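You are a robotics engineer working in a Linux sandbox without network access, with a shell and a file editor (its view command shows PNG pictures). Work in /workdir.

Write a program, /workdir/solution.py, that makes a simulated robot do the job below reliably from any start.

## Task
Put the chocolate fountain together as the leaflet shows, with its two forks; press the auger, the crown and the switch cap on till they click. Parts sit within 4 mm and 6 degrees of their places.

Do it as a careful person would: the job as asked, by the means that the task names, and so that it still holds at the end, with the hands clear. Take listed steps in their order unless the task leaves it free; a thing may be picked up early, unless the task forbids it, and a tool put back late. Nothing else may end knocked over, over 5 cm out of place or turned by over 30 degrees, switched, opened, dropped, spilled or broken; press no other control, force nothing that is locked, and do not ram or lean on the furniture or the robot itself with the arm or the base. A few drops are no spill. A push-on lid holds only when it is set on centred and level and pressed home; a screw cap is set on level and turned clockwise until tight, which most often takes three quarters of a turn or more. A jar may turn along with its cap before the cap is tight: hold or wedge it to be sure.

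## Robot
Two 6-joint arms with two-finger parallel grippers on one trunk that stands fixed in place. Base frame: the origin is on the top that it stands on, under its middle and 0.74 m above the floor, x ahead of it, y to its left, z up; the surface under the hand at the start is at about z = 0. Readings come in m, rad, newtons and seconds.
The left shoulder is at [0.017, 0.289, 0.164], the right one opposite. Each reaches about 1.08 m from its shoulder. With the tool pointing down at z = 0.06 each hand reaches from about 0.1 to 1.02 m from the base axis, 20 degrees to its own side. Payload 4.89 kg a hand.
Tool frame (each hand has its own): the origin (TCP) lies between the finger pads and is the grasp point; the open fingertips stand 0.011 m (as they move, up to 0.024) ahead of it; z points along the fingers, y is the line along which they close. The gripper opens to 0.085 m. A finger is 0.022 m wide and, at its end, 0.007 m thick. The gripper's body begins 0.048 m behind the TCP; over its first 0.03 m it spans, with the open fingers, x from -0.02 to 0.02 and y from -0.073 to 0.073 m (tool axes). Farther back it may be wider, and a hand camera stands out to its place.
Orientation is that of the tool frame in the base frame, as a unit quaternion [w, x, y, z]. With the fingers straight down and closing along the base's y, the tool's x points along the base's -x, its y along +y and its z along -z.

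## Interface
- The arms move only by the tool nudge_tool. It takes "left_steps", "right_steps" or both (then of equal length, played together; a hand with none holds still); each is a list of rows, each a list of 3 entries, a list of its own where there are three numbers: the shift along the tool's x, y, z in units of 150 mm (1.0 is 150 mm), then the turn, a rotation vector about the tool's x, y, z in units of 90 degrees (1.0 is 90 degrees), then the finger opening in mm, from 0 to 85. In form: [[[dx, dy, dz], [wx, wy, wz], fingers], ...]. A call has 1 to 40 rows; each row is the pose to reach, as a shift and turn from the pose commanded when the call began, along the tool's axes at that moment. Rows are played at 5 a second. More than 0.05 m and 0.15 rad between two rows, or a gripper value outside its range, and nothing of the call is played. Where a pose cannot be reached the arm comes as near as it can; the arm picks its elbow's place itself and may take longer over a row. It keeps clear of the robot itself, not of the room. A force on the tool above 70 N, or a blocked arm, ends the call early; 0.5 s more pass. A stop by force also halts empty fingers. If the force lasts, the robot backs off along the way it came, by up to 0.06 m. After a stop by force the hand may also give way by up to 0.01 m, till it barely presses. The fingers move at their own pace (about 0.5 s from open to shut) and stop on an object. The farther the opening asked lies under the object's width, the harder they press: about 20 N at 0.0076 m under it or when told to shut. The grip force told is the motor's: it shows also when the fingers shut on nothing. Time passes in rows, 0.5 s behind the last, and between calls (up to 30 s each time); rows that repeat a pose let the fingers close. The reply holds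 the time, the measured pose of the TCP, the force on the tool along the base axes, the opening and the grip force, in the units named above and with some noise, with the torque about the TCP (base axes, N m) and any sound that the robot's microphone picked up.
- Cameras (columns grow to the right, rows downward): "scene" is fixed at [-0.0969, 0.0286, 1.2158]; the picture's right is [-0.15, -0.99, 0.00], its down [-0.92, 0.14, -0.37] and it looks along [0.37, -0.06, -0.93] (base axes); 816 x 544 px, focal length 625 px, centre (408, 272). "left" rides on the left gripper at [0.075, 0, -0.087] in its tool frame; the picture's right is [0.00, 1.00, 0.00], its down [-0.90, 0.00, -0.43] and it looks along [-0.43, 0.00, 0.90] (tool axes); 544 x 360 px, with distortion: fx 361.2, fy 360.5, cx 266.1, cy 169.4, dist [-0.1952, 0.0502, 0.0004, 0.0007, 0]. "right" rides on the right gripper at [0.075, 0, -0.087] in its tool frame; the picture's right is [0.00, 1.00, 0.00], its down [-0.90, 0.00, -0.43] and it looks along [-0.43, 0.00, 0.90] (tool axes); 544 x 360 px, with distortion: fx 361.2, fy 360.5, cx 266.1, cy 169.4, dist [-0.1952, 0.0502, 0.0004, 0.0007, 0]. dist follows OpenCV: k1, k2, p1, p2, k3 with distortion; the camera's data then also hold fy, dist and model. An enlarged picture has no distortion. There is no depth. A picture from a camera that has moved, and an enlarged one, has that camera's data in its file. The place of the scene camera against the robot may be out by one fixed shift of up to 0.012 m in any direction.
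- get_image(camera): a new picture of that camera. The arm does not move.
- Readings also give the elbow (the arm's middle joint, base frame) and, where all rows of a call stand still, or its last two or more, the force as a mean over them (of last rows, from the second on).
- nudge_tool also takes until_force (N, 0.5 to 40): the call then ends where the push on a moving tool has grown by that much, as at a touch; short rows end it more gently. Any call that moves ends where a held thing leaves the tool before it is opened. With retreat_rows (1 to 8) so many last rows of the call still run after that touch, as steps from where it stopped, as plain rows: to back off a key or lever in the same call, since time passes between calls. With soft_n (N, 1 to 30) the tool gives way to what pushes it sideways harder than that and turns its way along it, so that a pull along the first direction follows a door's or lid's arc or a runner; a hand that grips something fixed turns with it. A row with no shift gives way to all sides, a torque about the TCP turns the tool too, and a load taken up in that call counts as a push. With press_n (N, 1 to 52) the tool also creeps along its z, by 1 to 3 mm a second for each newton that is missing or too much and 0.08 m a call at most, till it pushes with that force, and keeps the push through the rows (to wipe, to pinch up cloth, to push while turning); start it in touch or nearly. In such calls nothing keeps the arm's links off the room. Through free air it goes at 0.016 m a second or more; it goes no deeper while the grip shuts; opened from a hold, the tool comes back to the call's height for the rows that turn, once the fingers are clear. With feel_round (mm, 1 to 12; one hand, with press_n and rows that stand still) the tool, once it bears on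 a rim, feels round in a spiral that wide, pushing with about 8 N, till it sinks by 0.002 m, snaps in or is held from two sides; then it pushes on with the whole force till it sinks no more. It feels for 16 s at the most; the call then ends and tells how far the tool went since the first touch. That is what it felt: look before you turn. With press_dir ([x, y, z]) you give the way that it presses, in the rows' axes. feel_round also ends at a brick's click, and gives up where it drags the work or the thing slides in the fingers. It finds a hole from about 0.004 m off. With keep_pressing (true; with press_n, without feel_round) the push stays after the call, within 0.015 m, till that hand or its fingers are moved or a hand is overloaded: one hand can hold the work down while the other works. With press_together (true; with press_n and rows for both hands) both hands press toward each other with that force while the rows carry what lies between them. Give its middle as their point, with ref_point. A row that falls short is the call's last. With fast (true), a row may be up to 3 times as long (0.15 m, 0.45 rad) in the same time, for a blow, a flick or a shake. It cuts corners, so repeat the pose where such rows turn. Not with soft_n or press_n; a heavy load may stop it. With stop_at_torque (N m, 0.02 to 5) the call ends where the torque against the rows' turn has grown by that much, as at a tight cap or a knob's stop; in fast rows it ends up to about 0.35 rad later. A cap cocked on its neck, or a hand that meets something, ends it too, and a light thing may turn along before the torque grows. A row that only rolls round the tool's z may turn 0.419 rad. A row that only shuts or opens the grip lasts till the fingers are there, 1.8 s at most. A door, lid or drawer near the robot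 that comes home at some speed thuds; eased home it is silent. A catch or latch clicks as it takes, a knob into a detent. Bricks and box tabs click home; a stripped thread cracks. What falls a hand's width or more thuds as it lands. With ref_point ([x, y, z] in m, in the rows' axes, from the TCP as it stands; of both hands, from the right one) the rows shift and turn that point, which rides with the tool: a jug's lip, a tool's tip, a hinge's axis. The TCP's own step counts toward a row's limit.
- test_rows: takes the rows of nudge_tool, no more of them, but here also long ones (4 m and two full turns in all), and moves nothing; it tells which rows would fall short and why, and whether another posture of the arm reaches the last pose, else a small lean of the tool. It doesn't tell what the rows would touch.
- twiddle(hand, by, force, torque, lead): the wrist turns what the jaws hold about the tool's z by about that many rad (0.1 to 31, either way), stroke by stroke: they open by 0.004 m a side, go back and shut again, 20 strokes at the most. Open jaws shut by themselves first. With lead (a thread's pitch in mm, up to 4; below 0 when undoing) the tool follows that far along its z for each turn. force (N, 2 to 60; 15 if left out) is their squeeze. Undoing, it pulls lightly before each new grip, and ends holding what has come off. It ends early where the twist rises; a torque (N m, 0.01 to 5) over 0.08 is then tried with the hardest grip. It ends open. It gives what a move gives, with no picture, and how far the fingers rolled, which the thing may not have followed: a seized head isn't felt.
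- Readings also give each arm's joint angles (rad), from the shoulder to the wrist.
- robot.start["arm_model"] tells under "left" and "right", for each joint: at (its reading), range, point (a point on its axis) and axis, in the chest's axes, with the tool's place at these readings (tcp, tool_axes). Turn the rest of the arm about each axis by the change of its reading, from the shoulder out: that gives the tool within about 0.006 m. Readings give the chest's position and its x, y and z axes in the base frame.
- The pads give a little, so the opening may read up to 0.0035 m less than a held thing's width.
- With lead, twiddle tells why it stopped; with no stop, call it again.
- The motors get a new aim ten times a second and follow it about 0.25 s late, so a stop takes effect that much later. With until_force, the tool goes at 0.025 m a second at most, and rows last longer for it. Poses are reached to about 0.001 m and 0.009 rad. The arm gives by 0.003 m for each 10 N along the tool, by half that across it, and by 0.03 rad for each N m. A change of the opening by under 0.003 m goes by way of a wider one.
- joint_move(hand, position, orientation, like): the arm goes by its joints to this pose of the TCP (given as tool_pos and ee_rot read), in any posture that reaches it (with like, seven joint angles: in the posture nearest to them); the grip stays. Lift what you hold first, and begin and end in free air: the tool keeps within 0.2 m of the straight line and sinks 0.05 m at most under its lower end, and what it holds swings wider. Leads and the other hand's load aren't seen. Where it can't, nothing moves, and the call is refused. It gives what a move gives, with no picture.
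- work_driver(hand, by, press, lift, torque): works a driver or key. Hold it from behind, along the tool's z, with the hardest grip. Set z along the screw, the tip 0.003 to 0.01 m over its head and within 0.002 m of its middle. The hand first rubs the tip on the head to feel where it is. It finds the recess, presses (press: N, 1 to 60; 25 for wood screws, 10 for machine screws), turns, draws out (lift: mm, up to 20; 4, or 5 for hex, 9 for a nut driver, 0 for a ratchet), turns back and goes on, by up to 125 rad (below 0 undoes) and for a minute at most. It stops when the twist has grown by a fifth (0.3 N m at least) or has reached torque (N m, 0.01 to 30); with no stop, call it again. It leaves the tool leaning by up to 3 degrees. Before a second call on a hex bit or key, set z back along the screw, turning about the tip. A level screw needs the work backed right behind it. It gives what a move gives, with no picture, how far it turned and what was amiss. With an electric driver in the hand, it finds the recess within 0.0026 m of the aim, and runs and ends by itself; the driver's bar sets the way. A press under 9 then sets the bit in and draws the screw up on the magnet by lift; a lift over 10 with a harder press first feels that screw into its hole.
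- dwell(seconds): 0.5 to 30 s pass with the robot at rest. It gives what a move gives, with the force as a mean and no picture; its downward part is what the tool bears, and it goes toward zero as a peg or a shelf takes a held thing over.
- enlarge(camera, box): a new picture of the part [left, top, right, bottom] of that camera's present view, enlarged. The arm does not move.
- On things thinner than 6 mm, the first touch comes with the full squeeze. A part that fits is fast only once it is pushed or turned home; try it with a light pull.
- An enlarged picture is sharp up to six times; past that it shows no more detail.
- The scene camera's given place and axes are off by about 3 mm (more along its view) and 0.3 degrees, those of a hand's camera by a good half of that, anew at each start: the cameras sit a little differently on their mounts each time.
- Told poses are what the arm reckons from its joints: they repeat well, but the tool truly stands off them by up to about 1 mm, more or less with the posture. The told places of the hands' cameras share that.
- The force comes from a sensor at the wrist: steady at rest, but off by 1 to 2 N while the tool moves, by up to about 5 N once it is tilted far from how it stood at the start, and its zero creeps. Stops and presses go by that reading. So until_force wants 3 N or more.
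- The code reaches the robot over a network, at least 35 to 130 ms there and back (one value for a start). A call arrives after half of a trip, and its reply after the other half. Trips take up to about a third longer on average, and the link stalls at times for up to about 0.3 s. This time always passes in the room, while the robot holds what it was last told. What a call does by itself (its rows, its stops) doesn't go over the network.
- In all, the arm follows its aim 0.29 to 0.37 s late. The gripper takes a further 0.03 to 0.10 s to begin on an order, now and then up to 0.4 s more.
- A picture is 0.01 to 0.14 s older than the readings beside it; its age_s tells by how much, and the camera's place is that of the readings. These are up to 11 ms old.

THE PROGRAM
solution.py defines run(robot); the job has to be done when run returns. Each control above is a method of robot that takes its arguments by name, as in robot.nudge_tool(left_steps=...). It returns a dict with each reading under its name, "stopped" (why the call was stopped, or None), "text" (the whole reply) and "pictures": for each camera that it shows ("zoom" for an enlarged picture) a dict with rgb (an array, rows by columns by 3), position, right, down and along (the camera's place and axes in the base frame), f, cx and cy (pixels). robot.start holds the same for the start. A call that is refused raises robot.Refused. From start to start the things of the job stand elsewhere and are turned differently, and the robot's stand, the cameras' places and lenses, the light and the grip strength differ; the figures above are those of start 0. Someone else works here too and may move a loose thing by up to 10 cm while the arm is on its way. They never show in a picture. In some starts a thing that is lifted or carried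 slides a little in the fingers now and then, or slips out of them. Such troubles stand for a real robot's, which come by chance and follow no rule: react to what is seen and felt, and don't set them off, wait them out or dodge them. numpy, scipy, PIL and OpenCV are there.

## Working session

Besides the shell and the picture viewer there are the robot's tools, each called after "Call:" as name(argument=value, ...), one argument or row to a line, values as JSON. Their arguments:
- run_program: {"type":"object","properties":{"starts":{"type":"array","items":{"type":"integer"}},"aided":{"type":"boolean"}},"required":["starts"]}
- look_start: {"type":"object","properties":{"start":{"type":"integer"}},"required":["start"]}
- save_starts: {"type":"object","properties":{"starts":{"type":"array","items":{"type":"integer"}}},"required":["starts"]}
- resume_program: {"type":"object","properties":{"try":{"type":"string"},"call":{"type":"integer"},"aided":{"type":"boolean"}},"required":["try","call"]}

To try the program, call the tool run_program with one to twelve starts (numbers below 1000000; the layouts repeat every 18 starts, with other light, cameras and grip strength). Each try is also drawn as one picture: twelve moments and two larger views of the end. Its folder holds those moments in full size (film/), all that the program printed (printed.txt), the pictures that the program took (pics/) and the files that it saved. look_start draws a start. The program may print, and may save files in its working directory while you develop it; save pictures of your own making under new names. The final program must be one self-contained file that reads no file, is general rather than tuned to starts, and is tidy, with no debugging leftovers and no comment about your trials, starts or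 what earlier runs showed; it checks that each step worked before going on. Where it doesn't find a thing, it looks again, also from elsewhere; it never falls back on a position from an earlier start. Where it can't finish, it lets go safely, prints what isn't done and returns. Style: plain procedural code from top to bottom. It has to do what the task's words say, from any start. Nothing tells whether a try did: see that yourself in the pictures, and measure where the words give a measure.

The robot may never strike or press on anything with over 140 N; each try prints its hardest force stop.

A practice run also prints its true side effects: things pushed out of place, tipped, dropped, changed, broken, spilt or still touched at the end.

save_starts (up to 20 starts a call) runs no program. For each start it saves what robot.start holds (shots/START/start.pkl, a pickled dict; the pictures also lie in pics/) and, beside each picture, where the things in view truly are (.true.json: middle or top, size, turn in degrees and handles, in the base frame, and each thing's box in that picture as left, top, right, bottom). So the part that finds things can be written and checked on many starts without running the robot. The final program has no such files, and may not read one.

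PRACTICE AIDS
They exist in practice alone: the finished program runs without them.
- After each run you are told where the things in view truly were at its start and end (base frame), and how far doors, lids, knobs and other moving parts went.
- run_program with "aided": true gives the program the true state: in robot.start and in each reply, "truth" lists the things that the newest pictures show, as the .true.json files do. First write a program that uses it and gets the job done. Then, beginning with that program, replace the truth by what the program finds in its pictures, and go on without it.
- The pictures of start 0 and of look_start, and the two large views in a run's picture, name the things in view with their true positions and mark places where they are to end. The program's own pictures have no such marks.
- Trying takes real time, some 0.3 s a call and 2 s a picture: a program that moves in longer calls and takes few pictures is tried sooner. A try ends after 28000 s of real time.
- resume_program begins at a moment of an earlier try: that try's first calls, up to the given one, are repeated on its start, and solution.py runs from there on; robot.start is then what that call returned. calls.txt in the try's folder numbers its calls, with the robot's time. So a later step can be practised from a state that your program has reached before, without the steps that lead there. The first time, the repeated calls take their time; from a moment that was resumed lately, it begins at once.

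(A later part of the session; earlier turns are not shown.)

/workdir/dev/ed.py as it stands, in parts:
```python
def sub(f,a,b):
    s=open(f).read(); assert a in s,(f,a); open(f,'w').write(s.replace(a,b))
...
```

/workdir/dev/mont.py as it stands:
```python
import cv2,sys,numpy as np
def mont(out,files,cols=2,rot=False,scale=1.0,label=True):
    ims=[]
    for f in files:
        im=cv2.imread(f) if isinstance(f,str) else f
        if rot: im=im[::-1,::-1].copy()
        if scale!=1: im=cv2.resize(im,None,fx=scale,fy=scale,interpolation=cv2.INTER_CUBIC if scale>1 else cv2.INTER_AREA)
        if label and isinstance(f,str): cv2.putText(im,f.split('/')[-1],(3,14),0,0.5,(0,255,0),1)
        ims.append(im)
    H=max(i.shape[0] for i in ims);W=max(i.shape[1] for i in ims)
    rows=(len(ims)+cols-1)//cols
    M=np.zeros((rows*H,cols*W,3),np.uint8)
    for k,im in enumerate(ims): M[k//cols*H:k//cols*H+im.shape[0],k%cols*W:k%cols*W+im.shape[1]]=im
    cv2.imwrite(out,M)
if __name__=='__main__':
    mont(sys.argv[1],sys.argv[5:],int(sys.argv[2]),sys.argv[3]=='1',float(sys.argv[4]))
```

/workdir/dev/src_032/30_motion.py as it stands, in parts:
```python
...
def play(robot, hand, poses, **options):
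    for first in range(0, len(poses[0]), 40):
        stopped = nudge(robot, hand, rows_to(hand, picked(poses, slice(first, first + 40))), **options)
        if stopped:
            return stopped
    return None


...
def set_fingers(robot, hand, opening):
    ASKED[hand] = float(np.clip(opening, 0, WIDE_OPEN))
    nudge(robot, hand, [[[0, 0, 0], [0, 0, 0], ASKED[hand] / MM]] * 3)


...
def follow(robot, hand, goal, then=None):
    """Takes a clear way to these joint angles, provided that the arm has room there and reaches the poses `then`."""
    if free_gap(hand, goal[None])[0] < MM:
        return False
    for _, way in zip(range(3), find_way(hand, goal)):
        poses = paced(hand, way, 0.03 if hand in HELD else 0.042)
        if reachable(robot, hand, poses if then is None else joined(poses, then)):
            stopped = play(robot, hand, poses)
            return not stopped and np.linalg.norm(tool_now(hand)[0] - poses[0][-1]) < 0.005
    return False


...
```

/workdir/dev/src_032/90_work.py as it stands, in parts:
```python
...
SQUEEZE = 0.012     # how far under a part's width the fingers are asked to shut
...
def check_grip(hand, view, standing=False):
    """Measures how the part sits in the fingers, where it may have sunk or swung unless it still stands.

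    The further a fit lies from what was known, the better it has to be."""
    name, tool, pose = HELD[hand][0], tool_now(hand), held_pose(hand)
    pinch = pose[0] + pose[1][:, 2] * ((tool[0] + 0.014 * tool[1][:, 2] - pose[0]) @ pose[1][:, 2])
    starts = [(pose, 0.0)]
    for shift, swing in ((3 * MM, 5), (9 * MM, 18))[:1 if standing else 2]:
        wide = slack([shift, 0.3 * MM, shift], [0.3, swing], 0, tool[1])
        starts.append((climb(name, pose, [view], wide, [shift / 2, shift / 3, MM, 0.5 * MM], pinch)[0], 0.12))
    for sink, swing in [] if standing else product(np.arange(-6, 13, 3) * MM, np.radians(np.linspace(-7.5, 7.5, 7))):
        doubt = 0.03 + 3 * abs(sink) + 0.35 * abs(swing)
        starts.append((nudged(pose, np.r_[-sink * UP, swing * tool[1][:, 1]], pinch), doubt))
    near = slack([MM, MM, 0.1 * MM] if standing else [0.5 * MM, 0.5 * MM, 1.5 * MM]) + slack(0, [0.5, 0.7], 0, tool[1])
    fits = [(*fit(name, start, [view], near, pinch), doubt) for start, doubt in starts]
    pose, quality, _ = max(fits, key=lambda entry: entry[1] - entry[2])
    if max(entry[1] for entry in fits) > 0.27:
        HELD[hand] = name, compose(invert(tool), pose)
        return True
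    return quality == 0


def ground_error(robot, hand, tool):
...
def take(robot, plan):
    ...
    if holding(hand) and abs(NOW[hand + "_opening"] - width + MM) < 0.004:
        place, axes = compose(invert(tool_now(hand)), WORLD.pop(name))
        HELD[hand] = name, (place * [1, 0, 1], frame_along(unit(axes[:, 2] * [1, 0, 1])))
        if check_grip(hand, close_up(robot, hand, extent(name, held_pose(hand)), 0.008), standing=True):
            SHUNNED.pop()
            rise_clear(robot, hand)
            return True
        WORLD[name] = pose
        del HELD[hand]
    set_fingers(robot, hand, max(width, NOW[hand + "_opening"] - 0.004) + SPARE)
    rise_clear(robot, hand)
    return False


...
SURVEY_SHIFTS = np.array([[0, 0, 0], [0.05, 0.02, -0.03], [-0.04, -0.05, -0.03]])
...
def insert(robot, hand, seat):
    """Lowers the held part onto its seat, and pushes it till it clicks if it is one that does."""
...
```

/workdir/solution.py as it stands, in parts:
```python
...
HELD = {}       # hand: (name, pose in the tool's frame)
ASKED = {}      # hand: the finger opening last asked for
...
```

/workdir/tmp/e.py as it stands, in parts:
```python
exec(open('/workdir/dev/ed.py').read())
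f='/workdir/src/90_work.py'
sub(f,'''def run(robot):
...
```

Call:
run_program(
  starts=[174,175,176,177,178,179,180,181,182,183,184,203],
)

```text
start 174: the program ran to its end; ended at 750 s after 405 calls; force stops 0; side effects: none; picture: runs/033_start174/film.png
truly, at the start (base frame, m): fountain basin middle [0.205, 0.225, 0.032], turned 95.0 degrees; fountain tower middle [0.374, 0.27, 0.08], turned -68.0 degrees; large tier middle [0.217, -0.311, 0.031], turned 150.0 degrees; middle tier middle [0.474, 0.081, 0.031], turned 10.0 degrees; small tier middle [0.514, -0.431, 0.025], turned -131.0 degrees; dipping fork middle [0.379, -0.33, 0.075], turned -90.0 degrees; dipping fork middle [0.429, -0.39, 0.075], turned -90.0 degrees; auger middle [0.468, -0.305, 0.078], turned -90.0 degrees; fountain crown middle [0.485, -0.085, 0.027], turned 5.0 degrees; switch cap middle [0.533, 0.194, 0.013], turned 90.0 degrees; fountain leaflet middle [0.64, -0.06, 0.133], turned -90.0 degrees; fountain base middle [0.333, -0.06, 0.056], turned -90.0 degrees; walnut board middle [0.353, -0.06, 0.033], turned -90.0 degrees
truly, at the end (base frame, m): fountain basin middle [0.333, -0.06, 0.09], turned 95.0 degrees; fountain tower middle [0.334, -0.06, 0.142], turned -68.0 degrees; large tier middle [0.334, -0.06, 0.123], turned 148.0 degrees; middle tier middle [0.334, -0.06, 0.153], turned 9.0 degrees; small tier middle [0.334, -0.061, 0.181], turned -81.0 degrees; dipping fork middle [0.31, -0.168, 0.089], turned -90.0 degrees; dipping fork middle [0.356, -0.168, 0.089], turned -91.0 degrees; auger middle [0.333, -0.06, 0.148], turned -50.0 degrees; fountain crown middle [0.334, -0.06, 0.211], turned 5.0 degrees
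The fountain is put together.

start 175: the program ran to its end; ended at 708 s after 367 calls; force stops 0; side effects: none; picture: runs/033_start175/film.png
truly, at the start (base frame, m): fountain basin middle [0.222, 0.206, 0.032], turned -130.0 degrees; fountain tower middle [0.501, 0.224, 0.08], turned -113.0 degrees; large tier middle [0.267, -0.356, 0.031], turned -42.0 degrees; middle tier middle [0.476, 0.036, 0.031], turned -100.0 degrees; small tier middle [0.443, -0.22, 0.031], turned -90.0 degrees; dipping fork middle [0.379, -0.33, 0.075], turned -90.0 degrees; dipping fork middle [0.43, -0.39, 0.075], turned -90.0 degrees; auger middle [0.468, -0.305, 0.078], turned -90.0 degrees; fountain crown middle [0.465, -0.098, 0.027], turned 12.0 degrees; switch cap middle [0.42, -0.339, 0.024], turned 75.0 degrees; fountain leaflet middle [0.642, -0.044, 0.133], turned -89.0 degrees; fountain base middle [0.333, -0.06, 0.056], turned -90.0 degrees; walnut board middle [0.353, -0.06, 0.033], turned -90.0 degrees
truly, at the end (base frame, m): fountain basin middle [0.332, -0.06, 0.09], turned -131.0 degrees; fountain tower middle [0.332, -0.06, 0.142], turned -113.0 degrees; large tier middle [0.332, -0.059, 0.123], turned -132.0 degrees; middle tier middle [0.332, -0.06, 0.153], turned -100.0 degrees; small tier middle [0.332, -0.06, 0.181], turned -90.0 degrees; dipping fork middle [0.308, -0.168, 0.089], turned -90.0 degrees; dipping fork middle [0.358, -0.168, 0.089], turned -90.0 degrees; auger middle [0.333, -0.06, 0.148], turned -39.0 degrees; fountain crown middle [0.332, -0.06, 0.211], turned 12.0 degrees; switch cap middle [0.333, 0.046, 0.04], turned 75.0 degrees
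The fountain is put together.

start 176: the program ran to its end; ended at 710 s after 374 calls; force stops 0; side effects: none; picture: runs/033_start176/film.png
truly, at the start (base frame, m): fountain basin middle [0.181, 0.243, 0.032], turned -69.0 degrees; fountain tower middle [0.395, 0.33, 0.08], turned -103.0 degrees; large tier middle [0.125, -0.188, 0.028], turned -4.0 degrees; middle tier middle [0.401, 0.16, 0.031], turned -90.0 degrees; small tier middle [0.393, -0.17, 0.031], turned -90.0 degrees; dipping fork middle [0.329, -0.28, 0.075], turned -90.0 degrees; dipping fork middle [0.379, -0.34, 0.075], turned -90.0 degrees; auger middle [0.418, -0.255, 0.078], turned -90.0 degrees; fountain crown middle [0.13, -0.054, 0.02], turned -118.0 degrees; switch cap middle [0.442, 0.255, 0.024], turned 84.0 degrees; fountain leaflet middle [0.589, -0.033, 0.133], turned -94.0 degrees; fountain base middle [0.283, -0.01, 0.056], turned -90.0 degrees; walnut board middle [0.303, -0.01, 0.033], turned -90.0 degrees
truly, at the end (base frame, m): fountain basin middle [0.282, -0.01, 0.09], turned -70.0 degrees; fountain tower middle [0.282, -0.01, 0.142], turned -103.0 degrees; large tier middle [0.283, -0.01, 0.123], turned -4.0 degrees; middle tier middle [0.283, -0.01, 0.153], turned -90.0 degrees; small tier middle [0.283, -0.01, 0.181], turned -88.0 degrees; dipping fork middle [0.258, -0.117, 0.089], turned -90.0 degrees; dipping fork middle [0.307, -0.117, 0.089], turned -90.0 degrees; auger middle [0.283, -0.01, 0.148], turned -90.0 degrees; fountain crown middle [0.282, -0.01, 0.211], turned -123.0 degrees; switch cap middle [0.283, 0.096, 0.04], turned 84.0 degrees
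The fountain is put together.

start 177: the program ran to its end; ended at 726 s after 375 calls; force stops 0; side effects: none; picture: runs/033_start177/film.png
truly, at the start (base frame, m): fountain basin middle [0.243, 0.323, 0.032], turned -157.0 degrees; fountain tower middle [0.494, 0.336, 0.08], turned -52.0 degrees; large tier middle [0.271, -0.251, 0.031], turned 26.0 degrees; middle tier middle [0.451, 0.21, 0.031], turned -90.0 degrees; small tier middle [0.483, -0.125, 0.031], turned 171.0 degrees; dipping fork middle [0.379, -0.23, 0.075], turned -90.0 degrees; dipping fork middle [0.429, -0.29, 0.075], turned -90.0 degrees; auger middle [0.468, -0.205, 0.078], turned -90.0 degrees; fountain crown middle [0.474, 0.103, 0.027], turned 96.0 degrees; switch cap middle [0.135, 0.053, 0.013], turned -134.0 degrees; fountain leaflet middle [0.645, 0.027, 0.133], turned -89.0 degrees; fountain base middle [0.333, 0.04, 0.056], turned -90.0 degrees; walnut board middle [0.353, 0.04, 0.033], turned -90.0 degrees
truly, at the end (base frame, m): fountain basin middle [0.333, 0.04, 0.09], turned -155.0 degrees; fountain tower middle [0.333, 0.04, 0.142], turned -98.0 degrees; large tier middle [0.334, 0.04, 0.123], turned -54.0 degrees; middle tier middle [0.334, 0.04, 0.153], turned -90.0 degrees; small tier middle [0.333, 0.04, 0.181], turned 171.0 degrees; dipping fork middle [0.309, -0.069, 0.089], turned -91.0 degrees; dipping fork middle [0.358, -0.067, 0.089], turned -88.0 degrees; auger middle [0.333, 0.04, 0.148], turned -90.0 degrees; fountain crown middle [0.333, 0.04, 0.211], turned 96.0 degrees; switch cap middle [0.333, 0.146, 0.04], turned -152.0 degrees
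The fountain is put together.

start 178: the program ran to its end; ended at 633 s after 336 calls; force stops 0; side effects: none; picture: runs/033_start178/film.png
truly, at the start (base frame, m): fountain basin middle [0.309, 0.384, 0.032], turned -98.0 degrees; fountain tower middle [0.477, 0.408, 0.08], turned -115.0 degrees; large tier middle [0.167, -0.198, 0.026], turned 144.0 degrees; middle tier middle [0.451, 0.21, 0.031], turned -90.0 degrees; small tier middle [0.467, -0.369, 0.016], turned 108.0 degrees; dipping fork middle [0.379, -0.23, 0.075], turned -90.0 degrees; dipping fork middle [0.429, -0.29, 0.075], turned -90.0 degrees; auger middle [0.468, -0.205, 0.078], turned -90.0 degrees; fountain crown middle [0.491, -0.275, 0.027], turned 77.0 degrees; switch cap middle [0.354, -0.179, 0.024], turned 10.0 degrees; fountain leaflet middle [0.645, 0.057, 0.133], turned -90.0 degrees; fountain base middle [0.333, 0.04, 0.056], turned -90.0 degrees; walnut board middle [0.353, 0.04, 0.033], turned -90.0 degrees
truly, at the end (base frame, m): fountain basin middle [0.333, 0.04, 0.09], turned -98.0 degrees; fountain tower middle [0.334, 0.04, 0.142], turned -175.0 degrees; large tier middle [0.334, 0.041, 0.123], turned 145.0 degrees; middle tier middle [0.334, 0.04, 0.153], turned -90.0 degrees; small tier middle [0.334, 0.04, 0.181], turned 108.0 degrees; dipping fork middle [0.31, -0.068, 0.089], turned -90.0 degrees; dipping fork middle [0.357, -0.069, 0.089], turned -90.0 degrees; fountain crown middle [0.334, 0.04, 0.211], turned 75.0 degrees; switch cap middle [0.333, 0.146, 0.04], turned 9.0 degrees
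The fountain is put together.

start 179: the program ran to its end; ended at 646 s after 344 calls; force stops 0; side effects: none; picture: runs/033_start179/film.png
truly, at the start (base frame, m): fountain basin middle [0.243, 0.276, 0.032], turned 18.0 degrees; fountain tower middle [0.537, 0.264, 0.065], turned 75.0 degrees; large tier middle [0.162, -0.276, 0.026], turned -118.0 degrees; small tier middle [0.443, -0.22, 0.031], turned -90.0 degrees; dipping fork middle [0.379, -0.33, 0.075], turned -90.0 degrees; dipping fork middle [0.43, -0.39, 0.075], turned -90.0 degrees; auger middle [0.468, -0.305, 0.078], turned -90.0 degrees; fountain crown middle [0.369, -0.403, 0.027], turned -78.0 degrees; switch cap middle [0.176, -0.029, 0.009], turned 105.0 degrees; fountain leaflet middle [0.638, -0.135, 0.133], turned -93.0 degrees; fountain base middle [0.333, -0.06, 0.056], turned -90.0 degrees; walnut board middle [0.353, -0.06, 0.033], turned -90.0 degrees
truly, at the end (base frame, m): fountain basin middle [0.332, -0.06, 0.09], turned 18.0 degrees; fountain tower middle [0.332, -0.06, 0.142], turned 74.0 degrees; large tier middle [0.332, -0.06, 0.123], turned -118.0 degrees; middle tier middle [0.333, -0.06, 0.153], turned 110.0 degrees; small tier middle [0.332, -0.06, 0.181], turned -90.0 degrees; dipping fork middle [0.309, -0.167, 0.089], turned -90.0 degrees; dipping fork middle [0.359, -0.168, 0.089], turned -91.0 degrees; auger middle [0.333, -0.06, 0.148], turned -61.0 degrees; fountain crown middle [0.332, -0.06, 0.211], turned -79.0 degrees; switch cap middle [0.333, 0.046, 0.04], turned -115.0 degrees
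The fountain is put together.

start 180: the program ran to its end; ended at 635 s after 338 calls; force stops 0; side effects: none; picture: runs/033_start180/film.png
truly, at the start (base frame, m): fountain basin middle [0.246, 0.383, 0.032], turned 72.0 degrees; fountain tower middle [0.451, 0.316, 0.08], turned -111.0 degrees; large tier middle [0.138, -0.181, 0.03], turned -101.0 degrees; middle tier middle [0.419, 0.172, 0.031], turned -87.0 degrees; small tier middle [0.304, -0.35, 0.026], turned 58.0 degrees; dipping fork middle [0.329, -0.23, 0.075], turned -90.0 degrees; dipping fork middle [0.379, -0.29, 0.075], turned -90.0 degrees; auger middle [0.418, -0.205, 0.078], turned -90.0 degrees; fountain crown middle [0.15, 0.016, 0.027], turned -169.0 degrees; switch cap middle [0.307, -0.176, 0.024], turned -10.0 degrees; fountain leaflet middle [0.597, 0.048, 0.133], turned -89.0 degrees; fountain base middle [0.283, 0.04, 0.056], turned -90.0 degrees; walnut board middle [0.303, 0.04, 0.033], turned -90.0 degrees
truly, at the end (base frame, m): fountain basin middle [0.282, 0.04, 0.09], turned 131.0 degrees; fountain tower middle [0.282, 0.04, 0.142], turned -111.0 degrees; large tier middle [0.282, 0.04, 0.123], turned -101.0 degrees; middle tier middle [0.282, 0.04, 0.153], turned -87.0 degrees; small tier middle [0.283, 0.04, 0.181], turned 60.0 degrees; dipping fork middle [0.261, -0.068, 0.089], turned -92.0 degrees; dipping fork middle [0.308, -0.067, 0.089], turned -89.0 degrees; auger middle [0.283, 0.04, 0.148], turned -90.0 degrees; fountain crown middle [0.282, 0.04, 0.211], turned -79.0 degrees; switch cap middle [0.283, 0.146, 0.04], turned -10.0 degrees
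The fountain is put together.

start 181: the program ran to its end; ended at 621 s after 340 calls; force stops 0; side effects: none; picture: runs/033_start181/film.png
truly, at the start (base frame, m): fountain basin middle [0.239, 0.285, 0.032], turned 175.0 degrees; fountain tower middle [0.458, 0.287, 0.08], turned -80.0 degrees; large tier middle [0.263, -0.255, 0.031], turned 33.0 degrees; middle tier middle [0.47, 0.174, 0.031], turned 90.0 degrees; small tier middle [0.557, -0.249, 0.016], turned 43.0 degrees; dipping fork middle [0.379, -0.23, 0.075], turned -90.0 degrees; dipping fork middle [0.429, -0.29, 0.075], turned -90.0 degrees; auger middle [0.468, -0.205, 0.078], turned -90.0 degrees; fountain crown middle [0.491, 0.015, 0.027], turned -14.0 degrees; switch cap middle [0.369, -0.129, 0.024], turned -141.0 degrees; fountain leaflet middle [0.641, 0.035, 0.133], turned -88.0 degrees; fountain base middle [0.333, 0.04, 0.056], turned -90.0 degrees; walnut board middle [0.353, 0.04, 0.033], turned -90.0 degrees
truly, at the end (base frame, m): fountain basin middle [0.333, 0.04, 0.09], turned 175.0 degrees; fountain tower middle [0.333, 0.04, 0.142], turned -80.0 degrees; large tier middle [0.333, 0.041, 0.123], turned -48.0 degrees; middle tier middle [0.333, 0.041, 0.153], turned 90.0 degrees; small tier middle [0.333, 0.04, 0.181], turned 43.0 degrees; dipping fork middle [0.31, -0.068, 0.089], turned -90.0 degrees; dipping fork middle [0.357, -0.068, 0.089], turned -90.0 degrees; fountain crown middle [0.333, 0.04, 0.211], turned -14.0 degrees
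The fountain is put together.

start 182: the program ran to its end; ended at 655 s after 341 calls; force stops 0; side effects: none; picture: runs/033_start182/film.png
truly, at the start (base frame, m): fountain basin middle [0.262, 0.273, 0.032], turned 175.0 degrees; fountain tower middle [0.477, 0.382, 0.08], turned -124.0 degrees; large tier middle [0.231, -0.243, 0.031], turned 171.0 degrees; middle tier middle [0.473, 0.226, 0.031], turned 172.0 degrees; small tier middle [0.443, -0.12, 0.031], turned -90.0 degrees; dipping fork middle [0.379, -0.23, 0.075], turned -90.0 degrees; dipping fork middle [0.429, -0.29, 0.075], turned -90.0 degrees; auger middle [0.468, -0.205, 0.078], turned -90.0 degrees; fountain crown middle [0.179, -0.088, 0.02], turned -108.0 degrees; switch cap middle [0.51, -0.117, 0.024], turned 107.0 degrees; fountain leaflet middle [0.646, 0.028, 0.133], turned -90.0 degrees; fountain base middle [0.333, 0.04, 0.056], turned -90.0 degrees; walnut board middle [0.353, 0.04, 0.033], turned -90.0 degrees
truly, at the end (base frame, m): fountain basin middle [0.333, 0.04, 0.09], turned 175.0 degrees; fountain tower middle [0.334, 0.04, 0.142], turned -174.0 degrees; large tier middle [0.334, 0.04, 0.123], turned 91.0 degrees; middle tier middle [0.334, 0.04, 0.153], turned 172.0 degrees; small tier middle [0.333, 0.04, 0.181], turned -90.0 degrees; dipping fork middle [0.309, -0.068, 0.089], turned -90.0 degrees; dipping fork middle [0.359, -0.067, 0.089], turned -90.0 degrees; fountain crown middle [0.334, 0.04, 0.211], turned -111.0 degrees; switch cap middle [0.333, 0.146, 0.04], turned 136.0 degrees
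The fountain is put together.

start 183: the program ran to its end; ended at 610 s after 336 calls; force stops 0; side effects: none; picture: runs/033_start183/film.png
truly, at the start (base frame, m): fountain basin middle [0.342, 0.388, 0.032], turned -93.0 degrees; fountain tower middle [0.479, 0.378, 0.08], turned 17.0 degrees; large tier middle [0.259, -0.252, 0.031], turned 98.0 degrees; middle tier middle [0.451, 0.21, 0.031], turned -90.0 degrees; small tier middle [0.514, -0.332, 0.025], turned 174.0 degrees; dipping fork middle [0.379, -0.23, 0.075], turned -90.0 degrees; dipping fork middle [0.429, -0.29, 0.075], turned -90.0 degrees; auger middle [0.468, -0.205, 0.078], turned -90.0 degrees; fountain crown middle [0.483, -0.059, 0.027], turned 165.0 degrees; switch cap middle [0.236, 0.235, 0.024], turned 144.0 degrees; fountain leaflet middle [0.639, 0.12, 0.133], turned -93.0 degrees; fountain base middle [0.333, 0.04, 0.056], turned -90.0 degrees; walnut board middle [0.353, 0.04, 0.033], turned -90.0 degrees
truly, at the end (base frame, m): fountain basin middle [0.333, 0.04, 0.09], turned -93.0 degrees; fountain tower middle [0.333, 0.04, 0.142], turned -32.0 degrees; large tier middle [0.334, 0.04, 0.123], turned 18.0 degrees; middle tier middle [0.333, 0.04, 0.153], turned -90.0 degrees; small tier middle [0.334, 0.04, 0.181], turned -127.0 degrees; dipping fork middle [0.309, -0.068, 0.089], turned -91.0 degrees; dipping fork middle [0.358, -0.067, 0.089], turned -91.0 degrees; auger middle [0.333, 0.04, 0.148], turned -90.0 degrees; fountain crown middle [0.333, 0.04, 0.211], turned 165.0 degrees; switch cap middle [0.333, 0.146, 0.04], turned 143.0 degrees
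The fountain is put together.

start 184: the program ran to its end; ended at 689 s after 366 calls; force stops 0; side effects: none; picture: runs/033_start184/film.png
truly, at the start (base frame, m): fountain basin middle [0.246, 0.367, 0.032], turned 164.0 degrees; fountain tower middle [0.443, 0.581, 0.02], turned 175.0 degrees; large tier middle [0.273, -0.207, 0.031], turned 46.0 degrees; middle tier middle [0.451, 0.26, 0.031], turned -90.0 degrees; small tier middle [0.556, -0.187, 0.016], turned 100.0 degrees; dipping fork middle [0.379, -0.18, 0.075], turned -90.0 degrees; dipping fork middle [0.429, -0.24, 0.075], turned -90.0 degrees; auger middle [0.468, -0.155, 0.078], turned -90.0 degrees; fountain crown middle [0.482, 0.086, 0.027], turned 63.0 degrees; switch cap middle [0.203, 0.067, 0.024], turned 83.0 degrees; fountain leaflet middle [0.637, 0.088, 0.133], turned -89.0 degrees; fountain base middle [0.333, 0.09, 0.056], turned -90.0 degrees; walnut board middle [0.353, 0.09, 0.033], turned -90.0 degrees
truly, at the end (base frame, m): fountain basin middle [0.333, 0.09, 0.09], turned 164.0 degrees; fountain tower middle [0.333, 0.089, 0.142], turned 31.0 degrees; large tier middle [0.333, 0.089, 0.123], turned 46.0 degrees; middle tier middle [0.333, 0.09, 0.153], turned -90.0 degrees; small tier middle [0.333, 0.089, 0.181], turned 99.0 degrees; dipping fork middle [0.308, -0.018, 0.089], turned -90.0 degrees; dipping fork middle [0.356, -0.018, 0.089], turned -90.0 degrees; auger middle [0.333, 0.09, 0.148], turned -86.0 degrees; fountain crown middle [0.333, 0.089, 0.211], turned 74.0 degrees; switch cap middle [0.333, 0.196, 0.04], turned 84.0 degrees; fountain base middle [0.333, 0.09, 0.056], turned -90.0 degrees
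The fountain is put together.

start 203: the program ran to its end; ended at 885 s after 453 calls; force stops 0; side effects: none; picture: runs/033_start203/film.png
truly, at the start (base frame, m): fountain tower middle [-0.002, 0.176, 0.02], turned -91.0 degrees; large tier middle [0.123, 0.051, 0.027], turned -102.0 degrees; middle tier middle [0.502, 0.327, 0.024], turned -87.0 degrees; small tier middle [0.268, -0.298, 0.031], turned -90.0 degrees; dipping fork middle [0.329, -0.23, 0.075], turned -90.0 degrees; dipping fork middle [0.379, -0.29, 0.075], turned -90.0 degrees; auger middle [0.418, -0.205, 0.078], turned -90.0 degrees; fountain crown middle [0.443, -0.009, 0.027], turned 142.0 degrees; switch cap middle [0.414, 0.144, 0.024], turned 113.0 degrees; fountain leaflet middle [0.597, 0.023, 0.133], turned -91.0 degrees; fountain base middle [0.283, 0.04, 0.056], turned -90.0 degrees; walnut board middle [0.303, 0.04, 0.033], turned -90.0 degrees
truly, at the end (base frame, m): fountain basin middle [0.283, 0.04, 0.09], turned -70.0 degrees; fountain tower middle [0.283, 0.04, 0.142], turned -132.0 degrees; large tier middle [0.283, 0.04, 0.123], turned -102.0 degrees; middle tier middle [0.283, 0.04, 0.153], turned -146.0 degrees; small tier middle [0.283, 0.04, 0.181], turned -89.0 degrees; dipping fork middle [0.26, -0.068, 0.089], turned -90.0 degrees; dipping fork middle [0.308, -0.069, 0.089], turned -90.0 degrees; auger middle [0.283, 0.04, 0.148], turned -90.0 degrees; fountain crown middle [0.283, 0.04, 0.211], turned 141.0 degrees; switch cap middle [0.283, 0.146, 0.04], turned 107.0 degrees
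The fountain is put together.
```

```bash
cd /workdir && python3 - <<'E'
import glob,cv2,sys,numpy as np
sys.path.insert(0,'dev')
from mont import mont
ims=[]
for s in (174,178,181,182):
    fs=sorted(glob.glob(f'runs/033_start{s}/pics/*.png'))
    im=cv2.imread(f'runs/033_start{s}/film.png')[600:]
    cv2.putText(im,str(s),(25,25),0,0.8,(0,255,0),2)
    ims.append(cv2.resize(im,None,fx=0.75,fy=0.75,interpolation=cv2.INTER_AREA))
    print(s,len(fs),open(f'runs/033_start{s}/printed.txt').read()[-300:])
mont('tmp/m.png',ims,2)
E
```

```text
174 98 The fountain is put together.

178 81 The fountain is put together.

181 81 The fountain is put together.

182 83 The fountain is put together.
```

View /workdir/tmp/m.png

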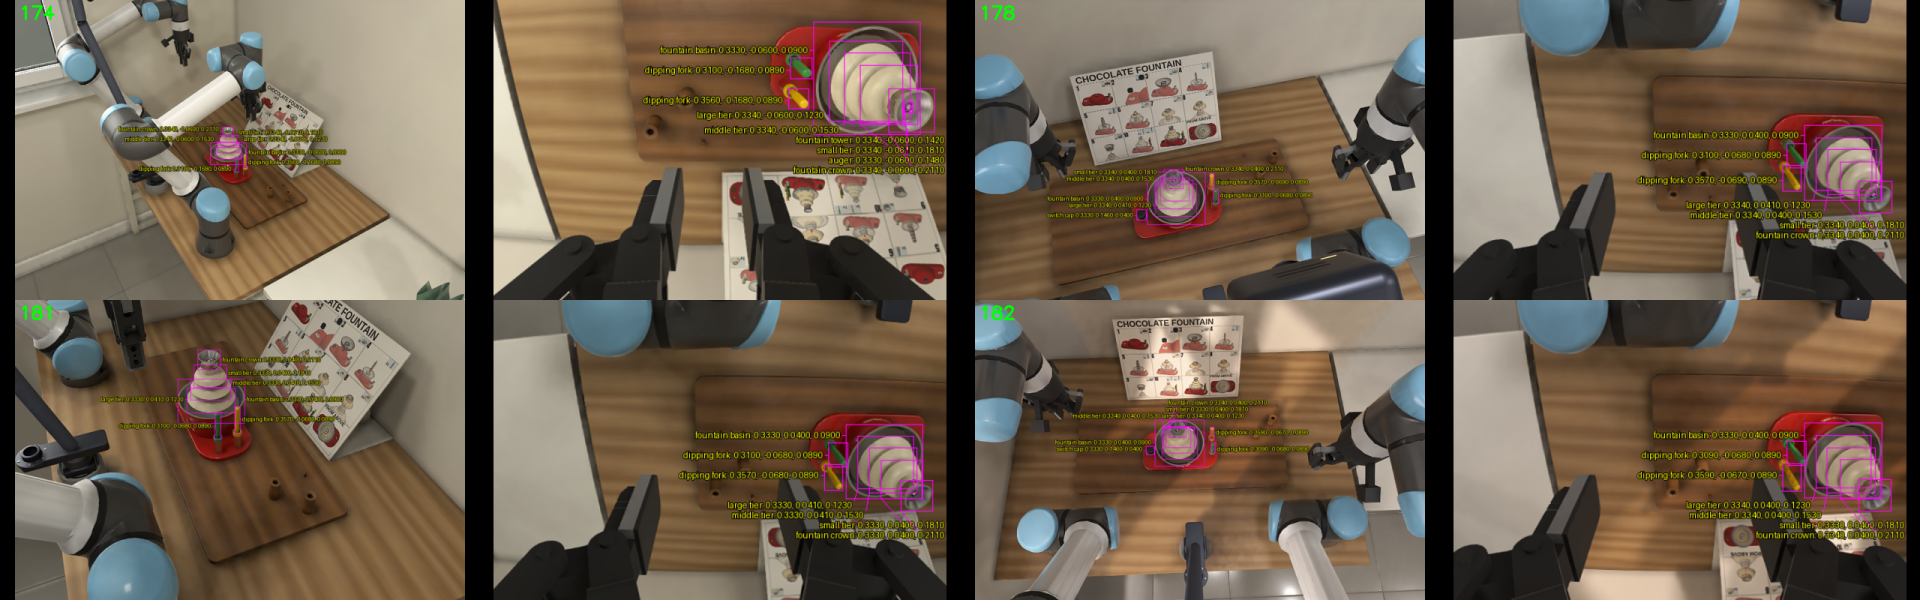

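```bash
cd /workdir && python3 - <<'E'
import sys; sys.path.insert(0,'dev')
from ed import sub
sub('src/30_motion.py','''            stopped = play(robot, hand, poses)
            return not stopped''','''            stopped = play(robot, hand, poses)
            if stopped:
                print("An arm did not get to its goal:", stopped)
            return not stopped''')
sub('src/90_work.py','''    del HELD[hand]
    set_fingers(robot, hand, ASKED[hand] + SQUEEZE)''','''    print(f"The {name} has slipped out of the {hand} hand.")
    del HELD[hand]
    set_fingers(robot, hand, ASKED[hand] + SQUEEZE)''')
sub('src/90_work.py','''        return True
    for shift in SURVEY_SHIFTS:
        if last:''','''        return True
    print(f"The {name} is not where it was expected; looking for it.")
    for shift in SURVEY_SHIFTS:
        if last:''')
E
cat src/*.py > solution.py && python3 -m py_compile solution.py && rm -rf __pycache__; rm -rf dev/src_034; cp -r src dev/src_034; diff -r dev/src_032 src; md5sum solution.py
```

```text
diff -r dev/src_032/30_motion.py src/30_motion.py
211a212,213
>             if stopped:
>                 print("An arm did not get to its goal:", stopped)
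diff -r dev/src_032/90_work.py src/90_work.py
168a169
>     print(f"The {name} has slipped out of the {hand} hand.")
313a315
>     print(f"The {name} is not where it was expected; looking for it.")
05d2c56bfb65ac00a3f2dba2bf7bdeca  solution.py
```

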